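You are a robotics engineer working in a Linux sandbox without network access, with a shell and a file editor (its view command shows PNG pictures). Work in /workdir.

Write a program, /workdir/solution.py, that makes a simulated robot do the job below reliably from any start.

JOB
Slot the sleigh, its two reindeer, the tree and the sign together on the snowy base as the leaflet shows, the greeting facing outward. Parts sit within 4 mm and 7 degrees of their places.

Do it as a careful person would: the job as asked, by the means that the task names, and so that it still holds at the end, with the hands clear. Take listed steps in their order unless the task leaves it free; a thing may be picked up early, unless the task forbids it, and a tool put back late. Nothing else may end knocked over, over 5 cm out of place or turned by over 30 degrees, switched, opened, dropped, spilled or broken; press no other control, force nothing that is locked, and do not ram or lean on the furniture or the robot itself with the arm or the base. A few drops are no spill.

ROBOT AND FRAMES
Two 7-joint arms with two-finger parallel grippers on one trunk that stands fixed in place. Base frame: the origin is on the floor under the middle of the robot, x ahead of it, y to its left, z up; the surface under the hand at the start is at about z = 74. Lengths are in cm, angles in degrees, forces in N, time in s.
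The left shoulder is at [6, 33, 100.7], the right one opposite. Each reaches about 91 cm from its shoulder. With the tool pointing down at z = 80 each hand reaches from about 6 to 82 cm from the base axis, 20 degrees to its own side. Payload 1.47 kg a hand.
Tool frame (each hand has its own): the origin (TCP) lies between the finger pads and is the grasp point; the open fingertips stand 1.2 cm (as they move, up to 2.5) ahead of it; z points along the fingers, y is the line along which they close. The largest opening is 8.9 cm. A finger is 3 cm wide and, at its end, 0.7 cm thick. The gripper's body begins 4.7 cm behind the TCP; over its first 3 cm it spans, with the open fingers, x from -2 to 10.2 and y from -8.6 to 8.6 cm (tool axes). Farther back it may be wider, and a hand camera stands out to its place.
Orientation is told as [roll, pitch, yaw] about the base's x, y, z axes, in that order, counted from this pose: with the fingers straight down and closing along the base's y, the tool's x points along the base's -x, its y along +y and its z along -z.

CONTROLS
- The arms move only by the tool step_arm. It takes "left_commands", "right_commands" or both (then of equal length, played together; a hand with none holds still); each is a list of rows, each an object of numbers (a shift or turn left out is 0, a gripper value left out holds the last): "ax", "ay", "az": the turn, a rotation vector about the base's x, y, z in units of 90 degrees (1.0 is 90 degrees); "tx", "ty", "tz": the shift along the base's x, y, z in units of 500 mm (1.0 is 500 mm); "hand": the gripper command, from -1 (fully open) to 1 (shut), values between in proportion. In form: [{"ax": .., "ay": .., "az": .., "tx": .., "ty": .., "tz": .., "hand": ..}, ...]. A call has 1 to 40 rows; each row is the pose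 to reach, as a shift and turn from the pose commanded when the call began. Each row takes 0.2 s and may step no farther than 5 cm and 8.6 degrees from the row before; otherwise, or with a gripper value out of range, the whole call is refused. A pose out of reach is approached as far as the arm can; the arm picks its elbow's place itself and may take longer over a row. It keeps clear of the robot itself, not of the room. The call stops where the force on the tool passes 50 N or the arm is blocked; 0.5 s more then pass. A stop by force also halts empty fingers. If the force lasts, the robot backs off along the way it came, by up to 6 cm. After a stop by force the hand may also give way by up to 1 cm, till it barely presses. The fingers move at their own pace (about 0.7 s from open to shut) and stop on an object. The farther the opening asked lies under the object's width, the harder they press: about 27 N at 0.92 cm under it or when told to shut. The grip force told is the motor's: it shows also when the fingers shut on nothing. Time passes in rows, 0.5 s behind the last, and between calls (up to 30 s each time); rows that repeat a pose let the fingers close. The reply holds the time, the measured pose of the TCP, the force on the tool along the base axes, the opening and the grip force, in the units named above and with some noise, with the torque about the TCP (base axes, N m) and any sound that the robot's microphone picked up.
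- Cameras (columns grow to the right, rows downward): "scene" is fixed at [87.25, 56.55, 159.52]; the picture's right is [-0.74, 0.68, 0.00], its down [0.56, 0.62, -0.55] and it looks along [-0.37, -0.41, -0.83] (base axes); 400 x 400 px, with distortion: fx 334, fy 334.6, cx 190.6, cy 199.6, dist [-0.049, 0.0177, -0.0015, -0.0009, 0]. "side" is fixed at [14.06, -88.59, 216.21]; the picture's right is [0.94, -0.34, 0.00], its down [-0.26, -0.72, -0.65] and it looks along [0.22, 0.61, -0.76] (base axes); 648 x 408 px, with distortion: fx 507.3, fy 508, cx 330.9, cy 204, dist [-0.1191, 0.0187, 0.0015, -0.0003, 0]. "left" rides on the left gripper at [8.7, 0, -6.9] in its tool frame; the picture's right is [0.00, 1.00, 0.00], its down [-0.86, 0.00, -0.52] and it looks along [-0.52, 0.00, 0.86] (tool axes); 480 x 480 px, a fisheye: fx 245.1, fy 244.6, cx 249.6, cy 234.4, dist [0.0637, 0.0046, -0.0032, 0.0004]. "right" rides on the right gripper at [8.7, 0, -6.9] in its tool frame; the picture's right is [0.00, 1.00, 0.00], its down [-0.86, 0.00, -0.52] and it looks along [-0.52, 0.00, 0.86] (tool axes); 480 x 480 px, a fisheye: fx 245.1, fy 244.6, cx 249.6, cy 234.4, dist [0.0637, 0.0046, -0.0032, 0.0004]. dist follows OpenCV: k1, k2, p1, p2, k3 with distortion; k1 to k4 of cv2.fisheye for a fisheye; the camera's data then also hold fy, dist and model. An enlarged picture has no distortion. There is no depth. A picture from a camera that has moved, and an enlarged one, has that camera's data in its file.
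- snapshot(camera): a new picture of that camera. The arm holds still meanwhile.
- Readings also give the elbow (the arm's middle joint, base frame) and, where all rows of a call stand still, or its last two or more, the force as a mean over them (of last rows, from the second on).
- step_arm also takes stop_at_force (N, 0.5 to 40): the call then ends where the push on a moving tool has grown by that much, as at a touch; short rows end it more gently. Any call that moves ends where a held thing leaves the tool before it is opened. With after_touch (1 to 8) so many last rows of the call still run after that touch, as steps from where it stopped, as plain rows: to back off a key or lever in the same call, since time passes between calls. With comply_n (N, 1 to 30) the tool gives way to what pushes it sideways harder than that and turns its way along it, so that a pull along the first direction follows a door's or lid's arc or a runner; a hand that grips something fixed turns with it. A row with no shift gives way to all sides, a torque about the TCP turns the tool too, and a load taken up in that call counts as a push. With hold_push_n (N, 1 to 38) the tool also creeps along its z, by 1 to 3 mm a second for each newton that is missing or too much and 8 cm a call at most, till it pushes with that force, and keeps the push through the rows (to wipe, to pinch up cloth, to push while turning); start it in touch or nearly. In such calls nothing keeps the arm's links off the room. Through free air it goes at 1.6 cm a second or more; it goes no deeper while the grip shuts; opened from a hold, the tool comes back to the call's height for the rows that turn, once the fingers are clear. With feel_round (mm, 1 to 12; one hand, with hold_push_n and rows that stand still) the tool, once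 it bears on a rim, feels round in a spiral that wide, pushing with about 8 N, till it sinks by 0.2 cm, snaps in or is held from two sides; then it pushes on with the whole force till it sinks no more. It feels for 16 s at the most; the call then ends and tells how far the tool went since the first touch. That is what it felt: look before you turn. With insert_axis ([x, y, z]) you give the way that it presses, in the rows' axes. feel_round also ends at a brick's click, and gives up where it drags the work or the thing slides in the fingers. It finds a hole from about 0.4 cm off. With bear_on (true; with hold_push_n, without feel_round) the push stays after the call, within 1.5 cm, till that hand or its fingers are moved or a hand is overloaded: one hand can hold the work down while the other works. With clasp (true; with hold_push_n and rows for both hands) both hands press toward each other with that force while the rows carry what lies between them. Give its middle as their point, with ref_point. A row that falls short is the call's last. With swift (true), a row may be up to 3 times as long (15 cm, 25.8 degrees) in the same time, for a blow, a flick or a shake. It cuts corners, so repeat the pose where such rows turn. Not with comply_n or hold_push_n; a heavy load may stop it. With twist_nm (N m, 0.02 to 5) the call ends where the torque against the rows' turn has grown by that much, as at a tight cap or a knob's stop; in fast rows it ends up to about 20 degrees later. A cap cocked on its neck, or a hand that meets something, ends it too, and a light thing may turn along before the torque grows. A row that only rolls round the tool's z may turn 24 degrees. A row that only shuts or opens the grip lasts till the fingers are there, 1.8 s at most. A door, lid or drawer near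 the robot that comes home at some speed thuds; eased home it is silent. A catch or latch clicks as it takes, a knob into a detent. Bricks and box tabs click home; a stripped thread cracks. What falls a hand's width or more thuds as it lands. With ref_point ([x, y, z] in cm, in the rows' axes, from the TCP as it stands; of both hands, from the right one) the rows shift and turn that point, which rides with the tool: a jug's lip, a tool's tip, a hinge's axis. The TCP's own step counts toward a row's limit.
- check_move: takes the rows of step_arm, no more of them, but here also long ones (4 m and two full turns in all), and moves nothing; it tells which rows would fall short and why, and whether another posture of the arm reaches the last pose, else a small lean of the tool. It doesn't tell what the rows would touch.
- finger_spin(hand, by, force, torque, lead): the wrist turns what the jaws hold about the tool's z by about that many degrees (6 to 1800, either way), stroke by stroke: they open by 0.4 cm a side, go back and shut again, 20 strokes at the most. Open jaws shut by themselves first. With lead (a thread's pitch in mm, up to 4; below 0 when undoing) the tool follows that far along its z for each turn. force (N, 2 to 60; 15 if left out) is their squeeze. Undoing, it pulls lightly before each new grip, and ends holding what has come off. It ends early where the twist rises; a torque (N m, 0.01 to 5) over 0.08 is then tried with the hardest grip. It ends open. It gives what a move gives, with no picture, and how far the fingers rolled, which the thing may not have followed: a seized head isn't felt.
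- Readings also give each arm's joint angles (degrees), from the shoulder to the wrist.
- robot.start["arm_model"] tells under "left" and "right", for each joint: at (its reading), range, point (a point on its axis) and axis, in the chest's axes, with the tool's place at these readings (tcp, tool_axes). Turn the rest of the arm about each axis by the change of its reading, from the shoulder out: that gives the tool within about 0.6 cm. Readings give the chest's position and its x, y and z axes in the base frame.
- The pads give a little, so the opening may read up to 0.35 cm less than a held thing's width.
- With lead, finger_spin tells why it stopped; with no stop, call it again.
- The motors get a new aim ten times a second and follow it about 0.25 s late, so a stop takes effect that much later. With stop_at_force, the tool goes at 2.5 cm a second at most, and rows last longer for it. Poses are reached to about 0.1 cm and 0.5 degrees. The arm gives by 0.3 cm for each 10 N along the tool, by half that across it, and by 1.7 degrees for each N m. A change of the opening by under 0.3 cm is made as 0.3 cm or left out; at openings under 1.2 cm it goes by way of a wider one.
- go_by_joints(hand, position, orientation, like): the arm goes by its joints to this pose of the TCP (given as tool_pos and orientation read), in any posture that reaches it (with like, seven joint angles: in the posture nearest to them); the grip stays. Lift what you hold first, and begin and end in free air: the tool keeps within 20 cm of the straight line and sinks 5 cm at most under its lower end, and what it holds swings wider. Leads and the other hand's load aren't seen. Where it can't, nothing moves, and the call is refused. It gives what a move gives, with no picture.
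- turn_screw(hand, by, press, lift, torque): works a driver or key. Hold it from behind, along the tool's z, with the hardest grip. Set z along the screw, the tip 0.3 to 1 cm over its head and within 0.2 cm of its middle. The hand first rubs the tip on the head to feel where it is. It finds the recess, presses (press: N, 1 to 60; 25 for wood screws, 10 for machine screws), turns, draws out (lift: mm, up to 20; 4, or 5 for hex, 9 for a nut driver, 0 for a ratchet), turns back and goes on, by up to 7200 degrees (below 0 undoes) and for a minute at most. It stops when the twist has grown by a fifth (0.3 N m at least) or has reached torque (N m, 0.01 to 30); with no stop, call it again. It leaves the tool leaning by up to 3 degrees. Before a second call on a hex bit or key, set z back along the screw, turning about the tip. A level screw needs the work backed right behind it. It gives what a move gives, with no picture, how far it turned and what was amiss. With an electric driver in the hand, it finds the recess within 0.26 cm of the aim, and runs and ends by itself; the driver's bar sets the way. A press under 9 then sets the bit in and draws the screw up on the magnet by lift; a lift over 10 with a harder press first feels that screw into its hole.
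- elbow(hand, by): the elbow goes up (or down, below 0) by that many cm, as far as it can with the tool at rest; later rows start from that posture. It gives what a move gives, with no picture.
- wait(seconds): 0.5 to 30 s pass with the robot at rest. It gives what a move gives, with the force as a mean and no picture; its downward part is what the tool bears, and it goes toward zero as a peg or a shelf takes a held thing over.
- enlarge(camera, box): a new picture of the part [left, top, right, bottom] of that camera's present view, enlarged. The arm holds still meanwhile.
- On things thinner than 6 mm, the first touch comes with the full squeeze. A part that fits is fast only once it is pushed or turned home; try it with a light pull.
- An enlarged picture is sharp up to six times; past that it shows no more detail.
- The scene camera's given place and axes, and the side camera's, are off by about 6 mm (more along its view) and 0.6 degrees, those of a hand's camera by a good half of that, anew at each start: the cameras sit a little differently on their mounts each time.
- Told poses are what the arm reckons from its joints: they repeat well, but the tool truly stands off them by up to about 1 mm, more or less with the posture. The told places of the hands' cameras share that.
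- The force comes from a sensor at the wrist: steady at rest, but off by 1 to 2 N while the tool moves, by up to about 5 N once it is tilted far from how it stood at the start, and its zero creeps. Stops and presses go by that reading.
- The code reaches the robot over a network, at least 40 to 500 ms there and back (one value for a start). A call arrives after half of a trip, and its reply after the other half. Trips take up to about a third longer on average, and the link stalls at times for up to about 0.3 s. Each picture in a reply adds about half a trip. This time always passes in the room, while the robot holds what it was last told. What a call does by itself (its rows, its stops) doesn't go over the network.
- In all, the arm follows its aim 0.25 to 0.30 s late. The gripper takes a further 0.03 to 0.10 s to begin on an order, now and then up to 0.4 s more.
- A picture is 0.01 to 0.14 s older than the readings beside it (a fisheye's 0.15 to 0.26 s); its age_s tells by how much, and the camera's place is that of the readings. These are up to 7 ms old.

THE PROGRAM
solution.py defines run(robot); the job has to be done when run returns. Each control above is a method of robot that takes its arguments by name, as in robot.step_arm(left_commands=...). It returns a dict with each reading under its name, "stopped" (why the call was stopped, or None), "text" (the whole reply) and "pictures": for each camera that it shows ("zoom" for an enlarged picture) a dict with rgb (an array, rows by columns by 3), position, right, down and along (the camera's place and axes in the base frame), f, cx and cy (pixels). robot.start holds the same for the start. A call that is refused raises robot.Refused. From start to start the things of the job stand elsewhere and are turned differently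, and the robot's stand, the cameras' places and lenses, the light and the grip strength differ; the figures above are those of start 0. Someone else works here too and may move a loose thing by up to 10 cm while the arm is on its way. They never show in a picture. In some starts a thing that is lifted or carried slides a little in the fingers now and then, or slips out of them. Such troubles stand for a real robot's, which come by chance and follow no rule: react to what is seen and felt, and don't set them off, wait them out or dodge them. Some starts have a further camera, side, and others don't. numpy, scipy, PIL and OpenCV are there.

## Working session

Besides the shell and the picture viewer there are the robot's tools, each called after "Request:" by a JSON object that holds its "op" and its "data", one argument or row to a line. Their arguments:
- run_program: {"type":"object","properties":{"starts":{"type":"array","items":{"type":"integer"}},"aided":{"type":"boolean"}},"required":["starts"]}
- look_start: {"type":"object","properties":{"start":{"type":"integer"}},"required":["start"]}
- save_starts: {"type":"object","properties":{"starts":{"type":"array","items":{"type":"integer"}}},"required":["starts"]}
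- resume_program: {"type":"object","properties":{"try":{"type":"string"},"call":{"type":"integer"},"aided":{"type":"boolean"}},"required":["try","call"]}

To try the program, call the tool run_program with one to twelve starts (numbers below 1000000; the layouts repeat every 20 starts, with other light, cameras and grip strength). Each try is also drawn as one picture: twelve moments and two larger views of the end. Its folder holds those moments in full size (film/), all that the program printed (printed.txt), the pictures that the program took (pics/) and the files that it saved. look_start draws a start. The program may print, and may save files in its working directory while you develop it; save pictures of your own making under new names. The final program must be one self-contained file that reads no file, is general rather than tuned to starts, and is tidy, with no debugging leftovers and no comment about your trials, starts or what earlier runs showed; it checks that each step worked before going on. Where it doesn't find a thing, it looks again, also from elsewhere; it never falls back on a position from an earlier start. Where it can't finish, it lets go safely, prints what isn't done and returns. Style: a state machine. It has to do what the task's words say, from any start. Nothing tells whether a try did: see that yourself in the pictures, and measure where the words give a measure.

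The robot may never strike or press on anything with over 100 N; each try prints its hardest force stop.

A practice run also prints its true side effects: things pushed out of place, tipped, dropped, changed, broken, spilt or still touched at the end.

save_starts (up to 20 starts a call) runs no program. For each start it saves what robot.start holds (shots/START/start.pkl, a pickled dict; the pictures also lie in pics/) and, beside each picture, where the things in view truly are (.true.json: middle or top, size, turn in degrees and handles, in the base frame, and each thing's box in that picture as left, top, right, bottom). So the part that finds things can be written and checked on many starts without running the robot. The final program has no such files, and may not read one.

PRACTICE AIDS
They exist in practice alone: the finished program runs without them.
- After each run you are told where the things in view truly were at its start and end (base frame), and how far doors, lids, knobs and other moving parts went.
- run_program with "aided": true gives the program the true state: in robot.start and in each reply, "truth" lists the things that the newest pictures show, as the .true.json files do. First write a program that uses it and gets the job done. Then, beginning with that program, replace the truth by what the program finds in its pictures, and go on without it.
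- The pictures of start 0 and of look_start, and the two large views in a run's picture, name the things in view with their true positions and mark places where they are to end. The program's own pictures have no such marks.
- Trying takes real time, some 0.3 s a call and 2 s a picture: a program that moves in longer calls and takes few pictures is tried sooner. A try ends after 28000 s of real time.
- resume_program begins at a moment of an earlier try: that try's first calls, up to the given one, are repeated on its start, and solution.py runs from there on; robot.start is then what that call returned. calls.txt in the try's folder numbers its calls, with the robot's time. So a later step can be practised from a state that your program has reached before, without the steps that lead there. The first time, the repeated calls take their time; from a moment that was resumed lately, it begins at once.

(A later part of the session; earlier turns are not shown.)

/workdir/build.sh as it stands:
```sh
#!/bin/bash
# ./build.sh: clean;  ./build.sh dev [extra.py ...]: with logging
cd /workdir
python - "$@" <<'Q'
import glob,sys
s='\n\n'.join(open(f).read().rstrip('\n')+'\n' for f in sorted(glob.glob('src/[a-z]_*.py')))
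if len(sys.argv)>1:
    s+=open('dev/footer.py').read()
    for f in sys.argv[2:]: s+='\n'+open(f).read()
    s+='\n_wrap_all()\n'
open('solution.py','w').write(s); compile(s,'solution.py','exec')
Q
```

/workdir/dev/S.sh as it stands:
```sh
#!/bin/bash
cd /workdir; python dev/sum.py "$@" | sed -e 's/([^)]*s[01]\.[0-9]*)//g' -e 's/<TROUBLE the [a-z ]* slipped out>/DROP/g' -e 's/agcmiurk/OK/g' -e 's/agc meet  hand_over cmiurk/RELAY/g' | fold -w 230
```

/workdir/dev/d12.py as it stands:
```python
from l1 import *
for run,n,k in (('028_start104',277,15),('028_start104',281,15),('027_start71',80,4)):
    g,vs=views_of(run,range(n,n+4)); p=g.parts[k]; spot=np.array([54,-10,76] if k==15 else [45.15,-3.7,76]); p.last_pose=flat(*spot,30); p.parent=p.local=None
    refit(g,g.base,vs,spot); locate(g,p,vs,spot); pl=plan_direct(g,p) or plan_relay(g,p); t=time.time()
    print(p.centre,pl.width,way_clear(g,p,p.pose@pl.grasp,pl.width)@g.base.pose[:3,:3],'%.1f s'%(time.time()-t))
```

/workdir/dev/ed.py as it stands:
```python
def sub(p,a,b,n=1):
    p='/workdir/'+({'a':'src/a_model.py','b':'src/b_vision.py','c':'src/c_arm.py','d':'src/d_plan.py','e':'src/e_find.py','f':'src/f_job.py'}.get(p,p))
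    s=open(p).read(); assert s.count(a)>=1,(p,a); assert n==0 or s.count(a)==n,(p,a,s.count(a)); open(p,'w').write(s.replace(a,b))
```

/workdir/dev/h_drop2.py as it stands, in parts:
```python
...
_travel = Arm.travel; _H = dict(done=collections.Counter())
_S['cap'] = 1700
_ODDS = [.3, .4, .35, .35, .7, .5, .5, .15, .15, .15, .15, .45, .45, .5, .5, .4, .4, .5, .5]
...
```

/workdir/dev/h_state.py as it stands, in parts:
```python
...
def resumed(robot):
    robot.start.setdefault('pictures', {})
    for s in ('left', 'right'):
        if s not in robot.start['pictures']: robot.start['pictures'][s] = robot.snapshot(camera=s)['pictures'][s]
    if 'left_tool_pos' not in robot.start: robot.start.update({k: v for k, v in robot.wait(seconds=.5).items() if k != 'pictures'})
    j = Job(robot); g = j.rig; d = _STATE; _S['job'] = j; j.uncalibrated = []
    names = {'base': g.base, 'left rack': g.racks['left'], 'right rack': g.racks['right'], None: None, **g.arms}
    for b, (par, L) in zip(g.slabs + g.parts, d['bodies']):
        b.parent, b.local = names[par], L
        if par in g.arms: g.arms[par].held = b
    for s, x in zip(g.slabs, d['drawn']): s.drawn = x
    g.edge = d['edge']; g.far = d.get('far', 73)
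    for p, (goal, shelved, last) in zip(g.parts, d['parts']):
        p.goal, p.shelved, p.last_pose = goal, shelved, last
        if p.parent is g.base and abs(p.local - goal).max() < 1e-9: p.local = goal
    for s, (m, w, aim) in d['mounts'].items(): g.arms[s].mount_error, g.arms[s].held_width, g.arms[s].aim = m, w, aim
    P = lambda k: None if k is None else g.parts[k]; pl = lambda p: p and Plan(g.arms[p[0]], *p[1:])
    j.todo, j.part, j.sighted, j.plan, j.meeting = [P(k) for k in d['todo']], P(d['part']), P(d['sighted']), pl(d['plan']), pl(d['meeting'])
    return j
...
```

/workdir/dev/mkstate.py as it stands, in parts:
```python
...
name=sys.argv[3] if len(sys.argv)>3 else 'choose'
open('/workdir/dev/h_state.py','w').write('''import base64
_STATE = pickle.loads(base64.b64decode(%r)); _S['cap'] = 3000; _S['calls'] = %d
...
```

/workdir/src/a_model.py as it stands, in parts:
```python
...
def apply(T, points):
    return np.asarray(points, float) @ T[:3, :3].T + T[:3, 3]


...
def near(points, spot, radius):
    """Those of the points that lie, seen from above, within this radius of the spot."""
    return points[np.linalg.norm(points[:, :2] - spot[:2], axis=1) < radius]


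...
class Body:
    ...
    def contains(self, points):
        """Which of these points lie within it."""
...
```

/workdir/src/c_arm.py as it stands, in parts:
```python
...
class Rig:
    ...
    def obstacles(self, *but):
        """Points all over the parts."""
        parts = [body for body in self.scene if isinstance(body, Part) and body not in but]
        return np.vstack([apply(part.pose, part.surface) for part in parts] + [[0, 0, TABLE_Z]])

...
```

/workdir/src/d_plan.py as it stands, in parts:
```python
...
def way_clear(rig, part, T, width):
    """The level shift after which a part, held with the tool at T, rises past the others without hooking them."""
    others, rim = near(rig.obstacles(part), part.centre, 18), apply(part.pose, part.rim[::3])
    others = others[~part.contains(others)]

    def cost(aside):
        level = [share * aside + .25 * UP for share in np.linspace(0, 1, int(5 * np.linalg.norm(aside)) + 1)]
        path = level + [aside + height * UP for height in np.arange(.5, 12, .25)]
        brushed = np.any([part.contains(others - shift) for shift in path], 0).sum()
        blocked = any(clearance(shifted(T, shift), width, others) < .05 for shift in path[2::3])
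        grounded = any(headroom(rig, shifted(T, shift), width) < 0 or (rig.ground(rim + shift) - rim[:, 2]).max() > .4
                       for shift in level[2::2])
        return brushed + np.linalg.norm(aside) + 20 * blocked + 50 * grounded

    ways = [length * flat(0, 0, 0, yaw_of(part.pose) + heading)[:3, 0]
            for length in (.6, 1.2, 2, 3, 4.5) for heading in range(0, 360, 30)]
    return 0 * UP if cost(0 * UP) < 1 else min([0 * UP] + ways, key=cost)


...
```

```bash
cd /workdir/dev && export PYTHONDONTWRITEBYTECODE=1 OMP_NUM_THREADS=1 && python - <<'Q'
from ed import sub
sub('d','''    others, rim = near(rig.obstacles(part), part.centre, 18), apply(part.pose, part.rim[::3])
    others = others[~part.contains(others)]
''','''    others, rim = near(rig.obstacles(part), part.centre, 18), apply(part.pose, part.rim[::3])
    fringe = np.vstack([others + .2 * way for way in (*np.eye(3)[:2], *-np.eye(3)[:2])])
    fringe = fringe[(cKDTree(rim[:, :2]).query(fringe[:, :2])[0] < 5) & ~part.contains(fringe)]
''')
sub('d',"brushed = np.any([part.contains(others - shift) for shift in path], 0).sum()","brushed = np.any([part.contains(fringe - shift) for shift in path], 0).sum() / 3")
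for f in ('dev/h_state.py','dev/mkstate.py'):
    sub(f,"P(d['sighted'])","({P(k) for k in d['sighted']} if isinstance(d['sighted'], list) else {P(d['sighted'])} - {None})")
Q
python d12.py; cat mkstate.py h_go.py; grep -n "SEEK ('seat'" ../runs/028_start112/log.txt | head -2
```

```text
[ 54.929 -10.246  79.447] 0.3 [-0.037 -0.599  0.   ] 1.5 s
[ 53.778 -10.088  79.507] 0.3 [-0.001 -0.6    0.   ] 1.7 s
[45.864 -3.133 78.165] 0.3 [0. 0. 0.] 1.4 s
import sys,pickle,base64
run,call=sys.argv[1],int(sys.argv[2]); S=pickle.load(open(f'/workdir/runs/{run}/states.pkl','rb'))
name=sys.argv[3] if len(sys.argv)>3 else 'choose'
open('/workdir/dev/h_state.py','w').write('''import base64
_STATE = pickle.loads(base64.b64decode(%r)); _S['cap'] = 3000; _S['calls'] = %d
def resumed(robot):
    robot.start.setdefault('pictures', {})
    for s in ('left', 'right'):
        if s not in robot.start['pictures']: robot.start['pictures'][s] = robot.snapshot(camera=s)['pictures'][s]
    if 'left_tool_pos' not in robot.start: robot.start.update({k: v for k, v in robot.wait(seconds=.5).items() if k != 'pictures'})
    j = Job(robot); g = j.rig; d = _STATE; _S['job'] = j; j.uncalibrated = []
    names = {'base': g.base, 'left rack': g.racks['left'], 'right rack': g.racks['right'], None: None, **g.arms}
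    for b, (par, L) in zip(g.slabs + g.parts, d['bodies']):
        b.parent, b.local = names[par], L
        if par in g.arms: g.arms[par].held = b
    for s, x in zip(g.slabs, d['drawn']): s.drawn = x
    g.edge = d['edge']; g.far = d.get('far', 73)
    for p, (goal, shelved, last) in zip(g.parts, d['parts']):
        p.goal, p.shelved, p.last_pose = goal, shelved, last
        if p.parent is g.base and abs(p.local - goal).max() < 1e-9: p.local = goal
    for s, (m, w, aim) in d['mounts'].items(): g.arms[s].mount_error, g.arms[s].held_width, g.arms[s].aim = m, w, aim
    P = lambda k: None if k is None else g.parts[k]; pl = lambda p: p and Plan(g.arms[p[0]], *p[1:])
    j.todo, j.part, j.sighted, j.plan, j.meeting = [P(k) for k in d['todo']], P(d['part']), ({P(k) for k in d['sighted']} if isinstance(d['sighted'], list) else {P(d['sighted'])} - {None}), pl(d['plan']), pl(d['meeting'])
    return j
def go_on(j, state):
    j.stretch = state; Job.run(j)
''' % (base64.b64encode(pickle.dumps(S[call,name])), call))
def run(robot):
    j = resumed(robot); _S['cap'] = _S['calls'] + 700; go_on(j, j.choose)
383: 482.6 SEEK ('seat', 4) #197
465: 538.4 SEEK ('seat', 4) #215
```

```bash
cd /workdir && cp -r src old/src_v6 && ./build.sh dev
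```

```text
(no output)
```

Request:
{"op": "run_program", "data": {
  "starts": [202,204,205,207,208,210,211,214,215,216,217,219]
}}

```text
start 202: the program ran to its end; ended at 958 s after 482 calls; force stops 0; side effects: none; picture: runs/029_start202/film.png
truly, at the start (base frame, cm): snowy base middle [60.6, 12.4, 74.8], turned 11.0 degrees; sleigh wall middle [71.5, 48.9, 80.5], turned -89.0 degrees; seat bearer middle [53.8, 53.9, 76.5], turned -89.0 degrees; sleigh wall middle [75.9, 49.0, 80.5], turned -89.0 degrees; seat bearer middle [53.9, 43.9, 76.5], turned -89.0 degrees; sleigh backrest middle [62.6, 54.0, 78.1], turned -89.0 degrees; sleigh dashboard middle [62.7, 44.0, 77.3], turned -89.0 degrees; sleigh seat middle [51.8, -15.6, 76.3], turned -100.0 degrees; short tree half middle [67.0, 54.0, 79.6], turned -89.0 degrees; tall tree half middle [67.1, 44.0, 80.3], turned -89.0 degrees; tree star middle [58.4, 42.1, 77.2], turned -89.0 degrees; greeting sign middle [58.2, 52.9, 76.8], turned -89.0 degrees; reindeer body middle [68.1, -14.8, 77.9], turned -100.0 degrees; reindeer leg piece middle [60.0, -9.9, 78.2], turned -100.0 degrees; reindeer leg piece middle [58.8, -16.8, 78.2], turned -100.0 degrees; antler piece middle [63.6, -14.6, 77.6], turned -100.0 degrees
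truly, at the end (base frame, cm): snowy base middle [47.1, 5.6, 74.8], turned -8.0 degrees; sleigh wall middle [45.5, 8.3, 79.9], turned -8.0 degrees; seat bearer middle [42.8, 6.2, 78.9], turned -98.0 degrees; sleigh wall middle [44.8, 3.4, 79.9], turned -8.0 degrees; seat bearer middle [46.7, 5.6, 78.9], turned -98.0 degrees; sleigh backrest middle [39.8, 6.7, 82.1], turned -98.0 degrees; sleigh dashboard middle [49.5, 5.2, 80.6], turned -98.0 degrees; sleigh seat middle [44.8, 5.9, 79.8], turned -9.0 degrees; short tree half middle [32.3, 9.2, 79.0], turned 171.0 degrees; tall tree half middle [32.3, 9.2, 80.6], turned -99.0 degrees; tree star middle [32.3, 9.2, 85.3], turned 171.0 degrees; greeting sign middle [44.1, 0.3, 76.2], turned -9.0 degrees; reindeer body middle [59.8, 0.7, 81.1], turned -8.0 degrees; reindeer leg piece middle [57.2, 1.0, 77.6], turned -98.0 degrees; reindeer leg piece middle [60.4, 0.6, 77.6], turned -98.0 degrees; antler piece middle [62.1, 0.3, 84.3], turned -98.0 degrees
All parts are in place.

start 204: the program ran to its end; ended at 1034 s after 487 calls; force stops 0; side effects: none; picture: runs/029_start204/film.png
truly, at the start (base frame, cm): snowy base middle [55.9, -4.7, 74.8], turned 149.0 degrees; sleigh wall middle [54.9, 23.8, 80.5], turned -88.0 degrees; seat bearer middle [37.2, 28.5, 76.5], turned -88.0 degrees; sleigh wall middle [59.3, 23.9, 80.5], turned -88.0 degrees; seat bearer middle [37.5, 18.5, 76.5], turned -88.0 degrees; sleigh backrest middle [46.0, 28.7, 78.1], turned -88.0 degrees; sleigh dashboard middle [46.3, 18.7, 77.3], turned -88.0 degrees; sleigh seat middle [47.4, -33.4, 76.3], turned -89.0 degrees; short tree half middle [50.4, 28.8, 79.6], turned -88.0 degrees; tall tree half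 middle [50.7, 18.8, 80.3], turned -88.0 degrees; tree star middle [41.9, 16.8, 77.2], turned -88.0 degrees; greeting sign middle [41.6, 27.6, 76.8], turned -88.0 degrees; reindeer body middle [63.3, -29.5, 77.9], turned -89.0 degrees; reindeer leg piece middle [54.4, -26.3, 78.2], turned -89.0 degrees; reindeer leg piece middle [54.5, -33.3, 78.2], turned -89.0 degrees; antler piece middle [58.9, -30.2, 77.6], turned -89.0 degrees
truly, at the end (base frame, cm): snowy base middle [42.9, -3.6, 74.8], turned 154.0 degrees; sleigh wall middle [43.6, -6.8, 79.9], turned 154.0 degrees; seat bearer middle [46.8, -5.6, 78.9], turned -116.0 degrees; sleigh wall middle [45.8, -2.3, 79.9], turned 154.0 degrees; seat bearer middle [43.3, -3.8, 78.9], turned -116.0 degrees; sleigh backrest middle [49.5, -6.9, 82.1], turned -116.0 degrees; sleigh dashboard middle [40.7, -2.6, 80.6], turned -116.0 degrees; sleigh seat middle [45.0, -4.6, 79.8], turned -26.0 degrees; short tree half middle [55.9, -11.7, 79.0], turned 154.0 degrees; tall tree half middle [55.9, -11.7, 80.6], turned -116.0 degrees; tree star middle [55.9, -11.7, 85.3], turned -26.0 degrees; greeting sign middle [47.4, 0.5, 76.2], turned 154.0 degrees; reindeer body middle [32.3, 5.0, 81.1], turned 154.0 degrees; reindeer leg piece middle [34.7, 3.8, 77.6], turned -116.0 degrees; reindeer leg piece middle [31.8, 5.3, 77.6], turned -116.0 degrees; antler piece middle [30.2, 6.0, 84.3], turned -116.0 degrees
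All parts are in place.

start 205: the program ran to its end; ended at 997 s after 437 calls; force stops 0; side effects: none; picture: runs/029_start205/film.png
truly, at the start (base frame, cm): snowy base middle [52.0, -4.3, 74.8], turned 72.0 degrees; sleigh wall middle [69.8, 28.9, 80.5], turned -101.0 degrees; seat bearer middle [53.5, 37.3, 76.5], turned -101.0 degrees; sleigh wall middle [74.1, 28.0, 80.5], turned -101.0 degrees; seat bearer middle [51.6, 27.5, 76.5], turned -101.0 degrees; sleigh backrest middle [62.1, 35.6, 78.1], turned -101.0 degrees; sleigh dashboard middle [60.2, 25.8, 77.3], turned -101.0 degrees; sleigh seat middle [52.2, -40.0, 76.3], turned -81.0 degrees; short tree half middle [66.4, 34.8, 79.6], turned -101.0 degrees; tall tree half middle [64.6, 25.0, 80.3], turned -101.0 degrees; tree star middle [55.6, 24.9, 77.2], turned -101.0 degrees; greeting sign middle [57.6, 35.5, 76.8], turned -101.0 degrees; reindeer body middle [67.4, -34.0, 77.9], turned -81.0 degrees; reindeer leg piece middle [58.2, -32.0, 78.2], turned -81.0 degrees; reindeer leg piece middle [59.3, -38.9, 78.2], turned -81.0 degrees; antler piece middle [63.2, -35.3, 77.6], turned -81.0 degrees
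truly, at the end (base frame, cm): snowy base middle [52.0, -4.3, 74.8], turned 72.0 degrees; sleigh wall middle [49.0, -5.4, 79.9], turned 72.0 degrees; seat bearer middle [50.6, -8.5, 78.9], turned 162.0 degrees; sleigh wall middle [53.7, -7.0, 79.9], turned 72.0 degrees; seat bearer middle [51.8, -4.7, 78.9], turned 162.0 degrees; sleigh backrest middle [49.7, -11.3, 82.1], turned 162.0 degrees; sleigh dashboard middle [52.7, -2.0, 80.6], turned 162.0 degrees; sleigh seat middle [51.3, -6.6, 79.8], turned -108.0 degrees; short tree half middle [46.0, -18.3, 79.0], turned -108.0 degrees; tall tree half middle [46.0, -18.3, 80.6], turned 162.0 degrees; tree star middle [45.9, -18.3, 85.3], turned -108.0 degrees; greeting sign middle [56.7, -8.1, 76.2], turned 72.0 degrees; reindeer body middle [58.9, 7.4, 81.1], turned 72.0 degrees; reindeer leg piece middle [58.1, 5.0, 77.6], turned -18.0 degrees; reindeer leg piece middle [59.1, 8.0, 77.6], turned -18.0 degrees; antler piece middle [59.7, 9.7, 84.3], turned -18.0 degrees
All parts are in place.

start 207: the program ran to its end; ended at 985 s after 442 calls; force stops 0; side effects: none; picture: runs/029_start207/film.png
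truly, at the start (base frame, cm): snowy base middle [51.3, 0.7, 74.8], turned 17.0 degrees; sleigh wall middle [65.8, 29.9, 80.5], turned -99.0 degrees; seat bearer middle [49.2, 37.8, 76.5], turned -99.0 degrees; sleigh wall middle [70.2, 29.3, 80.5], turned -99.0 degrees; seat bearer middle [47.7, 27.9, 76.5], turned -99.0 degrees; sleigh backrest middle [57.9, 36.4, 78.1], turned -99.0 degrees; sleigh dashboard middle [56.4, 26.6, 77.3], turned -99.0 degrees; sleigh seat middle [51.6, -33.5, 76.3], turned -82.0 degrees; short tree half middle [62.3, 35.7, 79.6], turned -99.0 degrees; tall tree half middle [60.7, 25.9, 80.3], turned -99.0 degrees; tree star middle [51.8, 25.5, 77.2], turned -99.0 degrees; greeting sign middle [53.4, 36.1, 76.8], turned -99.0 degrees; reindeer body middle [66.8, -27.7, 77.9], turned -82.0 degrees; reindeer leg piece middle [57.6, -25.6, 78.2], turned -82.0 degrees; reindeer leg piece middle [58.6, -32.5, 78.2], turned -82.0 degrees; antler piece middle [62.6, -29.0, 77.6], turned -82.0 degrees
truly, at the end (base frame, cm): snowy base middle [47.7, -2.0, 74.8], turned 19.0 degrees; sleigh wall middle [45.0, -0.3, 79.9], turned 19.0 degrees; seat bearer middle [43.5, -3.4, 78.9], turned -71.0 degrees; sleigh wall middle [46.6, -5.0, 79.9], turned 19.0 degrees; seat bearer middle [47.3, -2.1, 78.9], turned -71.0 degrees; sleigh backrest middle [40.7, -4.4, 82.1], turned -71.0 degrees; sleigh dashboard middle [49.9, -1.2, 80.6], turned -71.0 degrees; sleigh seat middle [45.4, -2.7, 79.8], turned 19.0 degrees; short tree half middle [32.8, -5.5, 79.0], turned -161.0 degrees; tall tree half middle [32.9, -5.6, 80.6], turned -71.0 degrees; tree star middle [32.9, -5.5, 85.3], turned -161.0 degrees; greeting sign middle [47.4, -8.1, 76.2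], turned 19.0 degrees; reindeer body middle [61.2, -0.5, 81.1], turned 19.0 degrees; reindeer leg piece middle [58.8, -1.4, 77.6], turned -71.0 degrees; reindeer leg piece middle [61.8, -0.3, 77.6], turned -71.0 degrees; antler piece middle [63.4, 0.2, 84.3], turned -71.0 degrees
All parts are in place.

start 208: the program ran to its end; ended at 1022 s after 462 calls; force stops 0; side effects: none; picture: runs/029_start208/film.png
truly, at the start (base frame, cm): snowy base middle [52.2, -3.1, 74.8], turned 163.0 degrees; sleigh wall middle [71.8, 30.9, 80.5], turned -93.0 degrees; seat bearer middle [54.5, 36.8, 76.5], turned -93.0 degrees; sleigh wall middle [76.2, 30.7, 80.5], turned -93.0 degrees; seat bearer middle [54.1, 26.8, 76.5], turned -93.0 degrees; sleigh backrest middle [63.3, 36.4, 78.1], turned -93.0 degrees; sleigh dashboard middle [62.8, 26.4, 77.3], turned -93.0 degrees; sleigh seat middle [42.3, -35.8, 76.3], turned -85.0 degrees; short tree half middle [67.7, 36.2, 79.6], turned -93.0 degrees; tall tree half middle [67.2, 26.2, 80.3], turned -93.0 degrees; tree star middle [58.4, 24.8, 77.2], turned -93.0 degrees; greeting sign middle [58.8, 35.6, 76.8], turned -93.0 degrees; reindeer body middle [57.8, -30.7, 77.9], turned -85.0 degrees; reindeer leg piece middle [48.7, -28.2, 78.2], turned -85.0 degrees; reindeer leg piece middle [49.4, -35.1, 78.2], turned -85.0 degrees; antler piece middle [53.5, -31.7, 77.6], turned -85.0 degrees
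truly, at the end (base frame, cm): snowy base middle [47.3, -0.5, 74.8], turned 162.0 degrees; sleigh wall middle [48.4, -3.5, 79.9], turned 162.0 degrees; seat bearer middle [51.4, -1.8, 78.9], turned -108.0 degrees; sleigh wall middle [49.9, 1.3, 79.9], turned 162.0 degrees; seat bearer middle [47.6, -0.6, 78.9], turned -108.0 degrees; sleigh backrest middle [54.3, -2.8, 82.1], turned -108.0 degrees; sleigh dashboard middle [45.0, 0.3, 80.6], turned -108.0 degrees; sleigh seat middle [49.5, -1.2, 79.8], turned -18.0 degrees; short tree half middle [61.3, -6.5, 79.0], turned 162.0 degrees; tall tree half middle [61.3, -6.5, 80.6], turned -108.0 degrees; tree star middle [61.3, -6.5, 85.3], turned 162.0 degrees; greeting sign middle [51.1, 4.3, 76.2], turned 162.0 degrees; reindeer body middle [35.6, 6.5, 81.1], turned 162.0 degrees; reindeer leg piece middle [38.0, 5.7, 77.6], turned -108.0 degrees; reindeer leg piece middle [35.0, 6.7, 77.6], turned -108.0 degrees; antler piece middle [33.3, 7.2, 84.3], turned -108.0 degrees
All parts are in place.

start 210: the program ran to its end; ended at 794 s after 419 calls; force stops 0; side effects: none; picture: runs/029_start210/film.png
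truly, at the start (base frame, cm): snowy base middle [52.1, 11.0, 74.8], turned -147.0 degrees; sleigh wall middle [66.9, 41.6, 80.5], turned -111.0 degrees; seat bearer middle [52.4, 52.9, 76.5], turned -111.0 degrees; sleigh wall middle [71.0, 40.0, 80.5], turned -111.0 degrees; seat bearer middle [48.8, 43.6, 76.5], turned -111.0 degrees; sleigh backrest middle [60.6, 49.7, 78.1], turned -111.0 degrees; sleigh dashboard middle [57.0, 40.4, 77.3], turned -111.0 degrees; sleigh seat middle [53.2, -25.6, 76.3], turned -86.0 degrees; short tree half middle [64.7, 48.1, 79.6], turned -111.0 degrees; tall tree half middle [61.1, 38.7, 80.3], turned -111.0 degrees; tree star middle [52.2, 40.3, 77.2], turned -111.0 degrees; greeting sign middle [56.2, 50.3, 76.8], turned -111.0 degrees; reindeer body middle [68.8, -20.9, 77.9], turned -86.0 degrees; reindeer leg piece middle [59.8, -18.1, 78.2], turned -86.0 degrees; reindeer leg piece middle [60.3, -25.1, 78.2], turned -86.0 degrees; antler piece middle [64.5, -21.8, 77.6], turned -86.0 degrees
truly, at the end (base frame, cm): snowy base middle [52.1, 11.1, 74.8], turned -147.0 degrees; sleigh wall middle [55.2, 10.1, 79.9], turned -147.0 degrees; seat bearer middle [55.8, 13.5, 78.9], turned 123.0 degrees; sleigh wall middle [52.4, 14.3, 79.9], turned -147.0 degrees; seat bearer middle [52.4, 11.3, 78.9], turned 123.0 degrees; sleigh backrest middle [58.3, 15.1, 82.1], turned 123.0 degrees; sleigh dashboard middle [50.1, 9.8, 80.6], turned -57.0 degrees; sleigh seat middle [54.1, 12.4, 79.8], turned 33.0 degrees; short tree half middle [65.5, 18.2, 79.0], turned -147.0 degrees; tall tree half middle [65.5, 18.2, 80.6], turned -57.0 degrees; tree star middle [65.5, 18.2, 85.3], turned -147.0 degrees; greeting sign middle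 [50.8, 17.0, 76.2], turned -147.0 degrees; reindeer body middle [39.3, 6.3, 81.1], turned -147.0 degrees; reindeer leg piece middle [41.5, 7.7, 77.6], turned -57.0 degrees; reindeer leg piece middle [38.8, 6.0, 77.6], turned -57.0 degrees; antler piece middle [37.4, 5.0, 84.3], turned -56.0 degrees
All parts are in place.

start 211: the program ran to its end; ended at 1333 s after 581 calls; force stops 0; side effects: none; picture: runs/029_start211/film.png
truly, at the start (base frame, cm): snowy base middle [58.5, 8.1, 74.8], turned 27.0 degrees; sleigh wall middle [73.7, 37.8, 80.5], turned -84.0 degrees; seat bearer middle [55.7, 41.2, 76.5], turned -84.0 degrees; sleigh wall middle [78.1, 38.2, 80.5], turned -84.0 degrees; seat bearer middle [56.7, 31.2, 76.5], turned -84.0 degrees; sleigh backrest middle [64.5, 42.0, 78.1], turned -84.0 degrees; sleigh dashboard middle [65.5, 32.1, 77.3], turned -84.0 degrees; sleigh seat middle [58.6, -26.4, 76.3], turned -88.0 degrees; short tree half middle [68.9, 42.5, 79.6], turned -84.0 degrees; tall tree half middle [69.8, 32.5, 80.3], turned -84.0 degrees; tree star middle [61.3, 29.9, 77.2], turned -84.0 degrees; greeting sign middle [60.2, 40.6, 76.8], turned -84.0 degrees; reindeer body middle [74.4, -22.2, 77.9], turned -88.0 degrees; reindeer leg piece middle [65.5, -19.2, 78.2], turned -88.0 degrees; reindeer leg piece middle [65.7, -26.2, 78.2], turned -88.0 degrees; antler piece middle [70.0, -23.0, 77.6], turned -88.0 degrees
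truly, at the end (base frame, cm): snowy base middle [46.3, -0.8, 74.8], turned 29.0 degrees; sleigh wall middle [43.3, 0.5, 79.9], turned 29.0 degrees; seat bearer middle [42.5, -2.9, 78.9], turned -61.0 degrees; sleigh wall middle [45.8, -3.9, 79.9], turned 29.0 degrees; seat bearer middle [46.0, -1.0, 78.9], turned -61.0 degrees; sleigh backrest middle [39.8, -4.3, 82.1], turned -61.0 degrees; sleigh dashboard middle [48.4, 0.4, 80.6], turned -61.0 degrees; sleigh seat middle [44.2, -1.9, 79.8], turned 29.0 degrees; short tree half middle [32.3, -6.9, 79.0], turned -151.0 degrees; tall tree half middle [32.3, -6.9, 80.6], turned -61.0 degrees; tree star middle [32.3, -6.9, 85.3], turned -151.0 degrees; greeting sign middle [47.1, -6.8, 76.2], turned 29.0 degrees; reindeer body middle [59.3, 3.0, 81.1], turned 29.0 degrees; reindeer leg piece middle [57.1, 1.8, 77.6], turned -61.0 degrees; reindeer leg piece middle [59.9, 3.3, 77.6], turned -61.0 degrees; antler piece middle [61.4, 4.2, 84.3], turned -61.0 degrees
All parts are in place.

start 214: the program ran to its end; ended at 1101 s after 484 calls; force stops 0; side effects: none; picture: runs/029_start214/film.png
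truly, at the start (base frame, cm): snowy base middle [55.4, -6.2, 74.8], turned 147.0 degrees; sleigh wall middle [63.7, 27.3, 80.5], turned -90.0 degrees; seat bearer middle [46.0, 32.4, 76.5], turned -90.0 degrees; sleigh wall middle [68.1, 27.3, 80.5], turned -90.0 degrees; seat bearer middle [46.1, 22.4, 76.5], turned -90.0 degrees; sleigh backrest middle [54.8, 32.4, 78.1], turned -90.0 degrees; sleigh dashboard middle [54.9, 22.4, 77.3], turned -90.0 degrees; sleigh seat middle [56.2, -39.5, 76.3], turned -89.0 degrees; short tree half middle [59.2, 32.5, 79.6], turned -90.0 degrees; tall tree half middle [59.3, 22.5, 80.3], turned -90.0 degrees; tree star middle [50.5, 20.6, 77.2], turned -90.0 degrees; greeting sign middle [50.4, 31.4, 76.8], turned -90.0 degrees; reindeer body middle [72.0, -35.4, 77.9], turned -89.0 degrees; reindeer leg piece middle [63.1, -32.3, 78.2], turned -89.0 degrees; reindeer leg piece middle [63.3, -39.3, 78.2], turned -89.0 degrees; antler piece middle [67.6, -36.2, 77.6], turned -89.0 degrees
truly, at the end (base frame, cm): snowy base middle [47.4, 1.2, 74.8], turned 144.0 degrees; sleigh wall middle [47.6, -2.1, 79.9], turned 144.0 degrees; seat bearer middle [51.0, -1.4, 78.9], turned -126.0 degrees; sleigh wall middle [50.5, 2.0, 79.9], turned 144.0 degrees; seat bearer middle [47.7, 0.9, 78.9], turned -126.0 degrees; sleigh backrest middle [53.4, -3.2, 82.1], turned -126.0 degrees; sleigh dashboard middle [45.5, 2.5, 80.6], turned -126.0 degrees; sleigh seat middle [49.4, -0.3, 79.8], turned -36.0 degrees; short tree half middle [58.8, -8.9, 79.0], turned 144.0 degrees; tall tree half middle [58.9, -8.9, 80.7], turned -126.0 degrees; tree star middle [58.9, -8.9, 85.3], turned -36.0 degrees; greeting sign middle [52.5, 4.5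, 76.2], turned 144.0 degrees; reindeer body middle [38.4, 11.4, 81.1], turned 144.0 degrees; reindeer leg piece middle [40.5, 9.9, 77.6], turned -126.0 degrees; reindeer leg piece middle [37.9, 11.7, 77.6], turned 54.0 degrees; antler piece middle [36.5, 12.8, 84.3], turned 54.0 degrees
All parts are in place.

start 215: the program ran to its end; ended at 956 s after 435 calls; force stops 0; side effects: none; picture: runs/029_start215/film.png
truly, at the start (base frame, cm): snowy base middle [52.4, -8.0, 74.8], turned 0.0 degrees; sleigh wall middle [65.2, 30.4, 80.5], turned -87.0 degrees; seat bearer middle [47.4, 34.8, 76.5], turned -87.0 degrees; sleigh wall middle [69.6, 30.6, 80.5], turned -87.0 degrees; seat bearer middle [47.9, 24.8, 76.5], turned -87.0 degrees; sleigh backrest middle [56.2, 35.2, 78.1], turned -87.0 degrees; sleigh dashboard middle [56.6, 25.2, 77.3], turned -87.0 degrees; sleigh seat middle [47.6, -34.7, 76.3], turned -93.0 degrees; short tree half middle [60.6, 35.4, 79.6], turned -87.0 degrees; tall tree half middle [61.0, 25.4, 80.3], turned -87.0 degrees; tree star middle [52.3, 23.2, 77.2], turned -87.0 degrees; greeting sign middle [51.9, 34.0, 76.8], turned -87.0 degrees; reindeer body middle [63.7, -32.0, 77.9], turned -93.0 degrees; reindeer leg piece middle [55.1, -28.1, 78.2], turned -93.0 degrees; reindeer leg piece middle [54.7, -35.1, 78.2], turned -93.0 degrees; antler piece middle [59.3, -32.4, 77.6], turned -93.0 degrees
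truly, at the end (base frame, cm): snowy base middle [52.4, -7.9, 74.8], turned 0.0 degrees; sleigh wall middle [50.4, -5.4, 79.9], turned 0.0 degrees; seat bearer middle [48.0, -7.9, 78.9], turned -90.0 degrees; sleigh wall middle [50.4, -10.4, 79.9], turned 0.0 degrees; seat bearer middle [52.0, -7.9, 78.9], turned -90.0 degrees; sleigh backrest middle [45.0, -7.9, 82.1], turned -90.0 degrees; sleigh dashboard middle [54.8, -7.9, 80.6], turned -90.0 degrees; sleigh seat middle [50.0, -7.9, 79.8], turned 0.0 degrees; short tree half middle [37.2, -6.5, 79.0], turned 180.0 degrees; tall tree half middle [37.2, -6.5, 80.6], turned -90.0 degrees; tree star middle [37.2, -6.5, 85.3], turned 180.0 degrees; greeting sign middle [50.2, -13.6, 76.2], turned 0.0 degrees; reindeer body middle [65.6, -10.9, 81.1], turned 0.0 degrees; reindeer leg piece middle [63.1, -10.9, 77.6], turned -90.0 degrees; reindeer leg piece middle [66.3, -10.9, 77.6], turned -90.0 degrees; antler piece middle [68.0, -10.9, 84.3], turned -90.0 degrees
All parts are in place.

start 216: the program ran to its end; ended at 1070 s after 498 calls; force stops 0; side effects: none; picture: runs/029_start216/film.png
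truly, at the start (base frame, cm): snowy base middle [52.4, 13.5, 74.8], turned -18.0 degrees; sleigh wall middle [61.7, 46.8, 80.5], turned -84.0 degrees; seat bearer middle [43.6, 50.1, 76.5], turned -84.0 degrees; sleigh wall middle [66.1, 47.3, 80.5], turned -84.0 degrees; seat bearer middle [44.7, 40.1, 76.5], turned -84.0 degrees; sleigh backrest middle [52.4, 51.0, 78.1], turned -84.0 degrees; sleigh dashboard middle [53.5, 41.1, 77.3], turned -84.0 degrees; sleigh seat middle [54.2, -20.0, 76.3], turned -78.0 degrees; short tree half middle [56.7, 51.5, 79.6], turned -84.0 degrees; tall tree half middle [57.8, 41.6, 80.3], turned -84.0 degrees; tree star middle [49.3, 38.8, 77.2], turned -84.0 degrees; greeting sign middle [48.1, 49.6, 76.8], turned -84.0 degrees; reindeer body middle [68.9, -13.0, 77.9], turned -78.0 degrees; reindeer leg piece middle [59.6, -11.6, 78.2], turned -78.0 degrees; reindeer leg piece middle [61.1, -18.4, 78.2], turned -78.0 degrees; antler piece middle [64.8, -14.6, 77.6], turned -78.0 degrees
truly, at the end (base frame, cm): snowy base middle [48.1, 12.0, 74.8], turned -38.0 degrees; sleigh wall middle [48.0, 15.2, 79.9], turned -38.0 degrees; seat bearer middle [44.6, 14.7, 78.9], turned -127.0 degrees; sleigh wall middle [45.0, 11.2, 79.9], turned -38.0 degrees; seat bearer middle [47.8, 12.2, 78.9], turned -128.0 degrees; sleigh backrest middle [42.2, 16.5, 82.1], turned -128.0 degrees; sleigh dashboard middle [50.0, 10.5, 80.6], turned -127.0 degrees; sleigh seat middle [46.2, 13.5, 79.8], turned -38.0 degrees; short tree half middle [36.9, 22.4, 79.0], turned -38.0 degrees; tall tree half middle [36.9, 22.4, 80.6], turned -128.0 degrees; tree star middle [36.9, 22.4, 85.3], turned -38.0 degrees; greeting sign middle [42.9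, 8.8, 76.2], turned -37.0 degrees; reindeer body middle [56.8, 1.5, 81.1], turned -38.0 degrees; reindeer leg piece middle [54.8, 3.1, 77.6], turned 52.0 degrees; reindeer leg piece middle [57.3, 1.1, 77.6], turned -128.0 degrees; antler piece middle [58.7, 0.0, 84.3], turned -128.0 degrees
Trouble: the leg slipped out
All parts are in place.

start 217: the program ran to its end; ended at 1090 s after 459 calls; force stops 0; side effects: none; picture: runs/029_start217/film.png
truly, at the start (base frame, cm): snowy base middle [58.7, 1.6, 74.8], turned -9.0 degrees; sleigh wall middle [66.4, 31.0, 80.5], turned -64.0 degrees; seat bearer middle [48.3, 27.8, 76.5], turned -64.0 degrees; sleigh wall middle [70.3, 33.0, 80.5], turned -64.0 degrees; seat bearer middle [52.8, 18.9, 76.5], turned -64.0 degrees; sleigh backrest middle [56.2, 31.8, 78.1], turned -64.0 degrees; sleigh dashboard middle [60.7, 22.8, 77.3], turned -64.0 degrees; sleigh seat middle [50.0, -24.8, 76.3], turned -97.0 degrees; short tree half middle [60.1, 33.7, 79.6], turned -64.0 degrees; tall tree half middle [64.6, 24.8, 80.3], turned -64.0 degrees; tree star middle [57.5, 19.2, 77.2], turned -64.0 degrees; greeting sign middle [52.7, 28.9, 76.8], turned -64.0 degrees; reindeer body middle [66.2, -23.2, 77.9], turned -97.0 degrees; reindeer leg piece middle [57.9, -18.7, 78.2], turned -97.0 degrees; reindeer leg piece middle [57.1, -25.7, 78.2], turned -97.0 degrees; antler piece middle [61.8, -23.3, 77.6], turned -97.0 degrees
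truly, at the end (base frame, cm): snowy base middle [51.1, -2.7, 74.8], turned -7.0 degrees; sleigh wall middle [49.4, 0.0, 79.9], turned -7.0 degrees; seat bearer middle [46.8, -2.2, 78.9], turned -97.0 degrees; sleigh wall middle [48.8, -4.9, 79.9], turned -7.0 degrees; seat bearer middle [50.7, -2.6, 78.9], turned -97.0 degrees; sleigh backrest middle [43.8, -1.8, 82.1], turned -97.0 degrees; sleigh dashboard middle [53.5, -3.0, 80.6], turned -97.0 degrees; sleigh seat middle [48.7, -2.4, 79.8], turned -7.0 degrees; short tree half middle [36.2, 0.5, 79.0], turned 173.0 degrees; tall tree half middle [36.2, 0.5, 80.6], turned -97.0 degrees; tree star middle [36.2, 0.5, 85.3], turned -7.0 degrees; greeting sign middle [48.2, -8.1, 76.2], turned -7.0 degrees; reindeer body middle [64.0, -7.3, 81.1], turned -7.0 degrees; reindeer leg piece middle [61.4, -7.0, 77.6], turned -97.0 degrees; reindeer leg piece middle [64.6, -7.3, 77.6], turned -97.0 degrees; antler piece middle [66.3, -7.6, 84.3], turned -97.0 degrees
All parts are in place.

start 219: the program ran to its end; ended at 1119 s after 509 calls; force stops 0; side effects: none; picture: runs/029_start219/film.png
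truly, at the start (base frame, cm): snowy base middle [51.3, -3.8, 74.8], turned -1.0 degrees; sleigh wall middle [60.9, 24.2, 80.5], turned -115.0 degrees; seat bearer middle [47.2, 36.4, 76.5], turned -115.0 degrees; sleigh wall middle [64.9, 22.4, 80.5], turned -115.0 degrees; seat bearer middle [42.9, 27.3, 76.5], turned -115.0 degrees; sleigh backrest middle [55.2, 32.6, 78.1], turned -115.0 degrees; sleigh dashboard middle [50.9, 23.6, 77.3], turned -115.0 degrees; sleigh seat middle [44.6, -39.1, 76.3], turned -70.0 degrees; short tree half middle [59.1, 30.8, 79.6], turned -115.0 degrees; tall tree half middle [54.9, 21.7, 80.3], turned -115.0 degrees; tree star middle [46.2, 23.8, 77.2], turned -115.0 degrees; greeting sign middle [50.7, 33.6, 76.8], turned -115.0 degrees; reindeer body middle [58.2, -30.1, 77.9], turned -70.0 degrees; reindeer leg piece middle [48.8, -30.0, 78.2], turned -70.0 degrees; reindeer leg piece middle [51.3, -36.6, 78.2], turned -70.0 degrees; antler piece middle [54.3, -32.2, 77.6], turned -70.0 degrees
truly, at the end (base frame, cm): snowy base middle [49.9, -4.7, 74.8], turned 0.0 degrees; sleigh wall middle [47.9, -2.2, 79.9], turned 0.0 degrees; seat bearer middle [45.5, -4.7, 78.9], turned -90.0 degrees; sleigh wall middle [47.9, -7.2, 79.9], turned 0.0 degrees; seat bearer middle [49.5, -4.7, 78.9], turned -90.0 degrees; sleigh backrest middle [42.5, -4.8, 82.1], turned -90.0 degrees; sleigh dashboard middle [52.3, -4.7, 80.6], turned -90.0 degrees; sleigh seat middle [47.5, -4.7, 79.8], turned 0.0 degrees; short tree half middle [34.7, -3.4, 79.0], turned -180.0 degrees; tall tree half middle [34.7, -3.4, 80.6], turned -90.0 degrees; tree star middle [34.7, -3.4, 85.3], turned -180.0 degrees; greeting sign middle [47.7,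 -10.4, 76.2], turned 0.0 degrees; reindeer body middle [63.2, -7.7, 81.1], turned 0.0 degrees; reindeer leg piece middle [60.6, -7.7, 77.6], turned -90.0 degrees; reindeer leg piece middle [63.8, -7.7, 77.6], turned -90.0 degrees; antler piece middle [65.5, -7.7, 84.3], turned -90.0 degrees
Trouble: the leg slipped out
All parts are in place.
```

```bash
cd /workdir && dev/S.sh 029_ | cut -c1-700 | sed -e 's/: stretch  survey  calibrate  calibrate//' | head -70; grep -c CRASH runs/029_*/log.txt | grep -v ':0'
```

```text
029_start202  |  . | wall1: draw_rack  draw_base  | wall0:uiuiuFiurk | wall1:agcmiuFiurk.. | seat4:OK.. | leg7:agcmiuFiurk. | leg9:agcmiuFiurk | leg10:OK..... | tall 16:agcmiuFiurk. | sign18:
agc read miuFiurk | : inspect  restore  restore  finish  

029_start204  |  . | wall1: draw_base  | wall0:uiuFiurk............. | antle14:OK. | tall 16:agcmiuFiurk. | sign18:agc read miurk | : inspect [seat -0.01 0.02 -0.09 -4.0 -0.6 -0.8 s0.87][antl
e -0.04 -0.27 -0.02 1.2 0.9 -0.1 s0.92] | body11: seek {[32.22 5.1 80.96] slope 89 on base}{left w 0.30 direct tilt 2}agiurk | antle13: seek {[30.23 6.06 84.18] slope 90 on base} | : inspect [seat -0.00 0.01 -0.09 -3.8 -0.6 -0.9 s
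0.88] restore  finish  

029_start205  |  .... | seat4:agcmiuFiurk.. | leg7:agcmiuFiurk. | leg9:agcmiuFiurk...... | tall 16:agcmiuFiurk. | sign18:agc read miurk | : inspect [seat 0.01 -0.00 -0.07 -5.2 2.1 1.4 s0.93] 
restore  finish  

029_start207  |  . | wall1: draw_base  | wall0:uiurk...... | leg7:OK.......... | sign18:agc read miuFiurk | : inspect  restore  finish  

029_start208  |  . | wall1: draw_base  | wall0:uiurk... | seat4:OK. | dashb6:agcmiuFiurk. | leg8:agcmiuFiurk | leg9:agcmiuFiurk...... | tall 16:agcmiuFiuFiurk. | sign18:agc read miurk | : ins
pect [beare 0.02 -0.04 0.02 3.1 0.6 0.6 s0.94][seat -0.06 -0.07 -0.07 -3.8 -1.1 -1.1 s0.89] restore  finish  

029_start210  |  ....... | leg7:OK | leg8:OK | leg9:OK | leg10:OK... | antle14:OK. | tall 16:agcmiuFiurk. | sign18:agc read miurk | : inspect  restore  finish  

029_start211  |  . | wall1: draw_rack  draw_base  | wall0: lift cmiurk... | seat4:agcmiuFiu{side 0.47}Fiuiurk... | leg8:agcmiuFiurk. | leg10:agcmiuFiurk. | body12: draw_rack OK..... | sign18:
agc read miuFiurk | : inspect [leg 0.02 -0.02 -0.01 -3.0 -0.3 -1.3 s0.98][leg 0.02 -0.01 0.01 -3.2 0.1 -0.6 s0.97][body 0.23 -0.03 0.05 -0.8 3.9 -0.2 s0.93][antle 0.01 0.27 -0.10 -2.9 0.0 0.2 s0.88][antle 0.07 0.12 -0.04 3.5 0.4 2
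.7 s0.57][antle 0.03 0.46 -0.17 -7.2 0.1 -0.1 s0.95] | body11: seek {[59.54 3.14 80.99] slope 89 on base}{right w 0.30 direct tilt 2}agiurk | body12: seek {[57.79 9.26 81.03] slope 89 on base}{right w 0.30 direct tilt 10}agiurk | 
antle13: seek {[61.4 4.23 84.22] slope 90 on base} | antle14: seek {[59.63 10.3 84.2 ] slope 90 on base} | : inspect  restore  restore  restore  finish  

029_start214  |  . | wall1: draw_base  | wall0: lift cmiurk | wall1: draw_base  | wall0:urk........... | body12: draw_rack agcmiuFiuiurk... | tall 16:agcmiuFiuiuFiurk. | sign18:agc read miurk
 | : inspect [seat 0.01 -0.09 -0.06 -3.6 -1.4 -0.6 s0.90] restore  finish  

029_start215  |  ......... | leg9:OK | leg10:OK..... | tall 16:agcmiuFiurk. | sign18:agc read miuFiurk | : inspect  restore  finish  

029_start216  |  . | wall1: draw_base  | wall0:urk.... | backr5:OK. | leg7:agcDROP seek {[ 62.66 -14.64 75.88] slope 15 on right rack} tow  seek {[61.02 -7.41 75.44] slope 25 on None}{right w
 3.00 relay tilt 44}RELAY. | leg9:agcmiuFiurk | leg10:OK.. | antle13:OK.. | tall 16:agcmiuFiurk | star17:OK | sign18:agc read miuFiurk | : inspect  restore  finish  

029_start217  |  . | wall1: draw_base  | wall0: lift cmiurk... | seat4:agcmiuFiurk..... | leg10:OK..... | tall 16:agcmiuFiurk. | sign18:agc read miuFiurk | : inspect  restore  finish  

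029_start219  |   | wall0:OK | wall1: draw_base  | wall0:urk | wall1:OK..... | leg7:agcmiuFiurk.. | leg10:agcDROP seek {[ 56.59 -49.88 74.15] slope 0 on None} seek {[ 56.6 -49.89 74.15] slope
 0 on None}{right w 3.04 relay tilt 0}agc meet  hand_over cmiuFiurk | body11:OK.. | antle14:OK | short15:agcmiuFiurk | tall 16:agcmiuFiuiuFiuiuFiurk. | sign18:agc read miuFiurk | : inspect  restore  finish  
```

View /workdir/runs/029_start211/film.png

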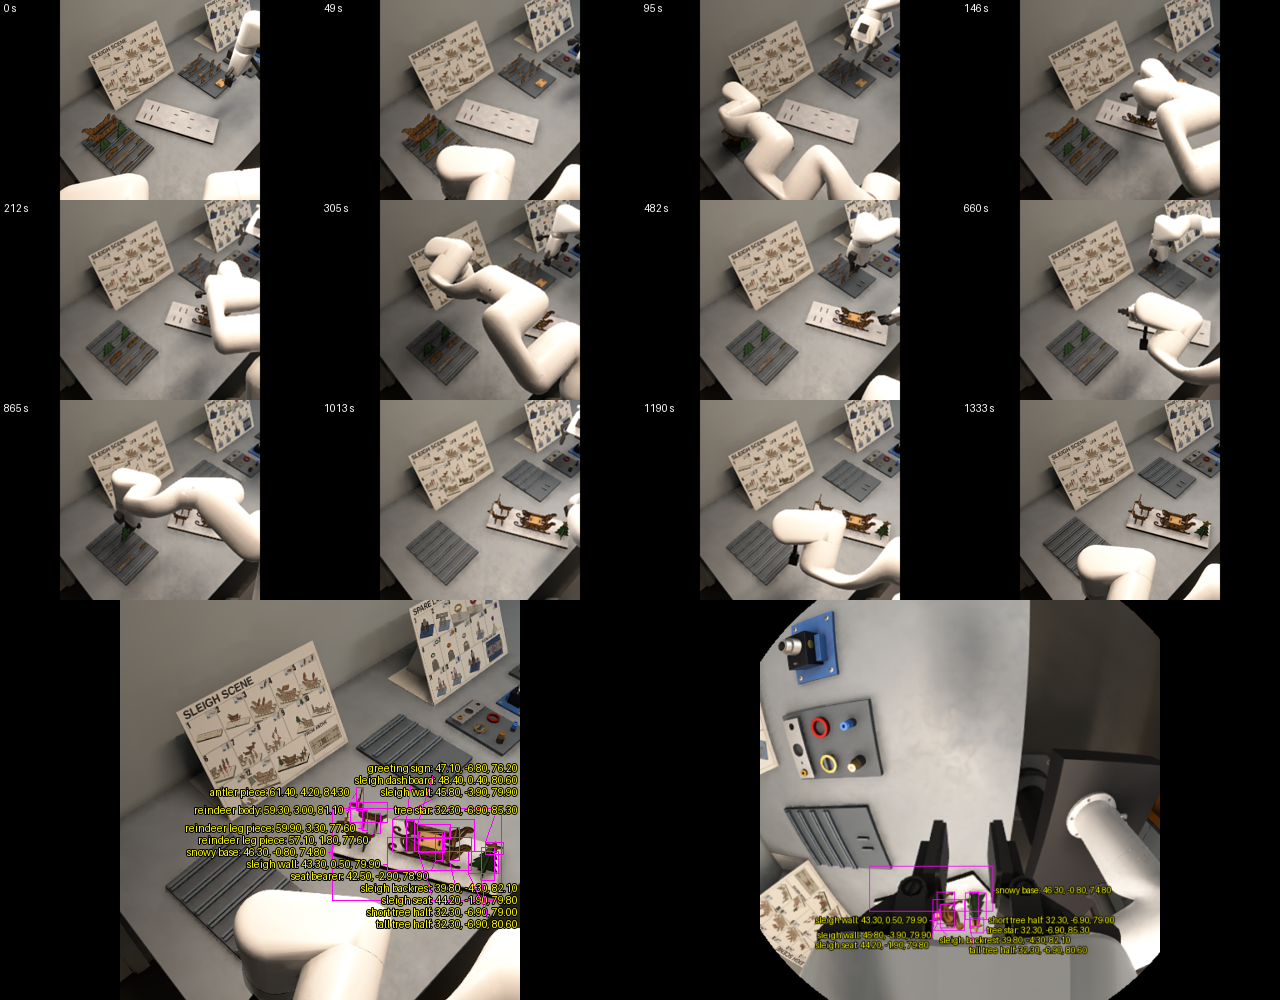

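```bash
cd /workdir && ls runs/029_start211 | grep -v '^v[0-9]' ; ls runs/029_start211/film | head -30; tail -5 runs/029_start211/printed.txt; sed -n 1,95p src/a_model.py
```

```text
calls.txt
film
film.png
log.txt
pics
printed.txt
solution.py
states.pkl
00_0s.png
01_49s.png
02_95s.png
03_146s.png
04_212s.png
05_305s.png
06_482s.png
07_660s.png
08_865s.png
09_1013s.png
10_1190s.png
11_1333s.png
All parts are in place.
"""Slots the laser-cut sleigh scene together on its snowy base.

Lengths are in cm, angles in degrees and forces in N. A pose is a 4 x 4 matrix.
"""
import collections
import functools
import itertools

import cv2
import numpy as np
from scipy.optimize import least_squares, linprog
from scipy.spatial import cKDTree
from scipy.spatial.transform import Rotation

# ------------------------------------------------------------------ poses


def pose(position=(0, 0, 0), turn=(0, 0, 0)):
    """The pose with this position and this rotation vector."""
    T = np.eye(4)
    T[:3, :3] = cv2.Rodrigues(np.radians(np.array(turn, float)))[0]
    T[:3, 3] = position
    return T


def flat(x, y, z=0, yaw=0):
    return pose((x, y, z), (0, 0, yaw))


def twist(six):
    return pose(six[:3], six[3:])


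def inv(T):
    out = np.eye(4)
    out[:3, :3] = T[:3, :3].T
    out[:3, 3] = -T[:3, :3].T @ T[:3, 3]
    return out


def apply(T, points):
    return np.asarray(points, float) @ T[:3, :3].T + T[:3, 3]


def turn_of(T):
    return Rotation.from_matrix(T[:3, :3]).as_rotvec(degrees=True)


def yaw_of(T):
    return float(np.degrees(np.arctan2(T[1, 0], T[0, 0])))


def wrap(angle):
    return (angle + 180) % 360 - 180


def unit(v):
    return v / np.maximum(np.linalg.norm(v, axis=-1, keepdims=True), 1e-9)


def raised(T, dz):
    return flat(0, 0, dz) @ T


def at_height(T, z):
    return raised(T, z - T[2, 3])


def shifted(T, shift):
    return pose(shift) @ T


def angle_between(a, b):
    return np.degrees(np.arccos(np.clip((unit(a) * unit(b)).sum(-1), -1, 1)))


def near(points, spot, radius):
    """Those of the points that lie, seen from above, within this radius of the spot."""
    return points[np.linalg.norm(points[:, :2] - spot[:2], axis=1) < radius]


UP = np.array([0, 0, 1.])
DOWN = pose(turn=(0, 180, 0))
UPRIGHT = pose(turn=(90, 0, 0))
OVER = pose(turn=(180, 0, 0))

# ------------------------------------------------------------------ shapes

COLOURS = {
    'table': (.68, .68, .68), 'snow': (.90, .89, .88), 'burnt': (.12, .11, .10),
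    'brown': (.45, .27, .11), 'green': (.14, .32, .13), 'yellow': (.50, .38, .06),
    'tan': (.62, .50, .36), 'amber': (.50, .27, .09), 'rack': (.35, .36, .37),
    'rail': (.45, .48, .50), 'shade': (.13, .15, .16), 'pad': (.10, .10, .10),
    'unknown': (np.nan,) * 3,
}
```

```bash
cd /workdir && sed -i "s/_S\['cap'\] = 1700/_S['cap'] = 1450/" dev/h_drop2.py && ./build.sh dev dev/h_drop2.py
```

```text
(no output)
```

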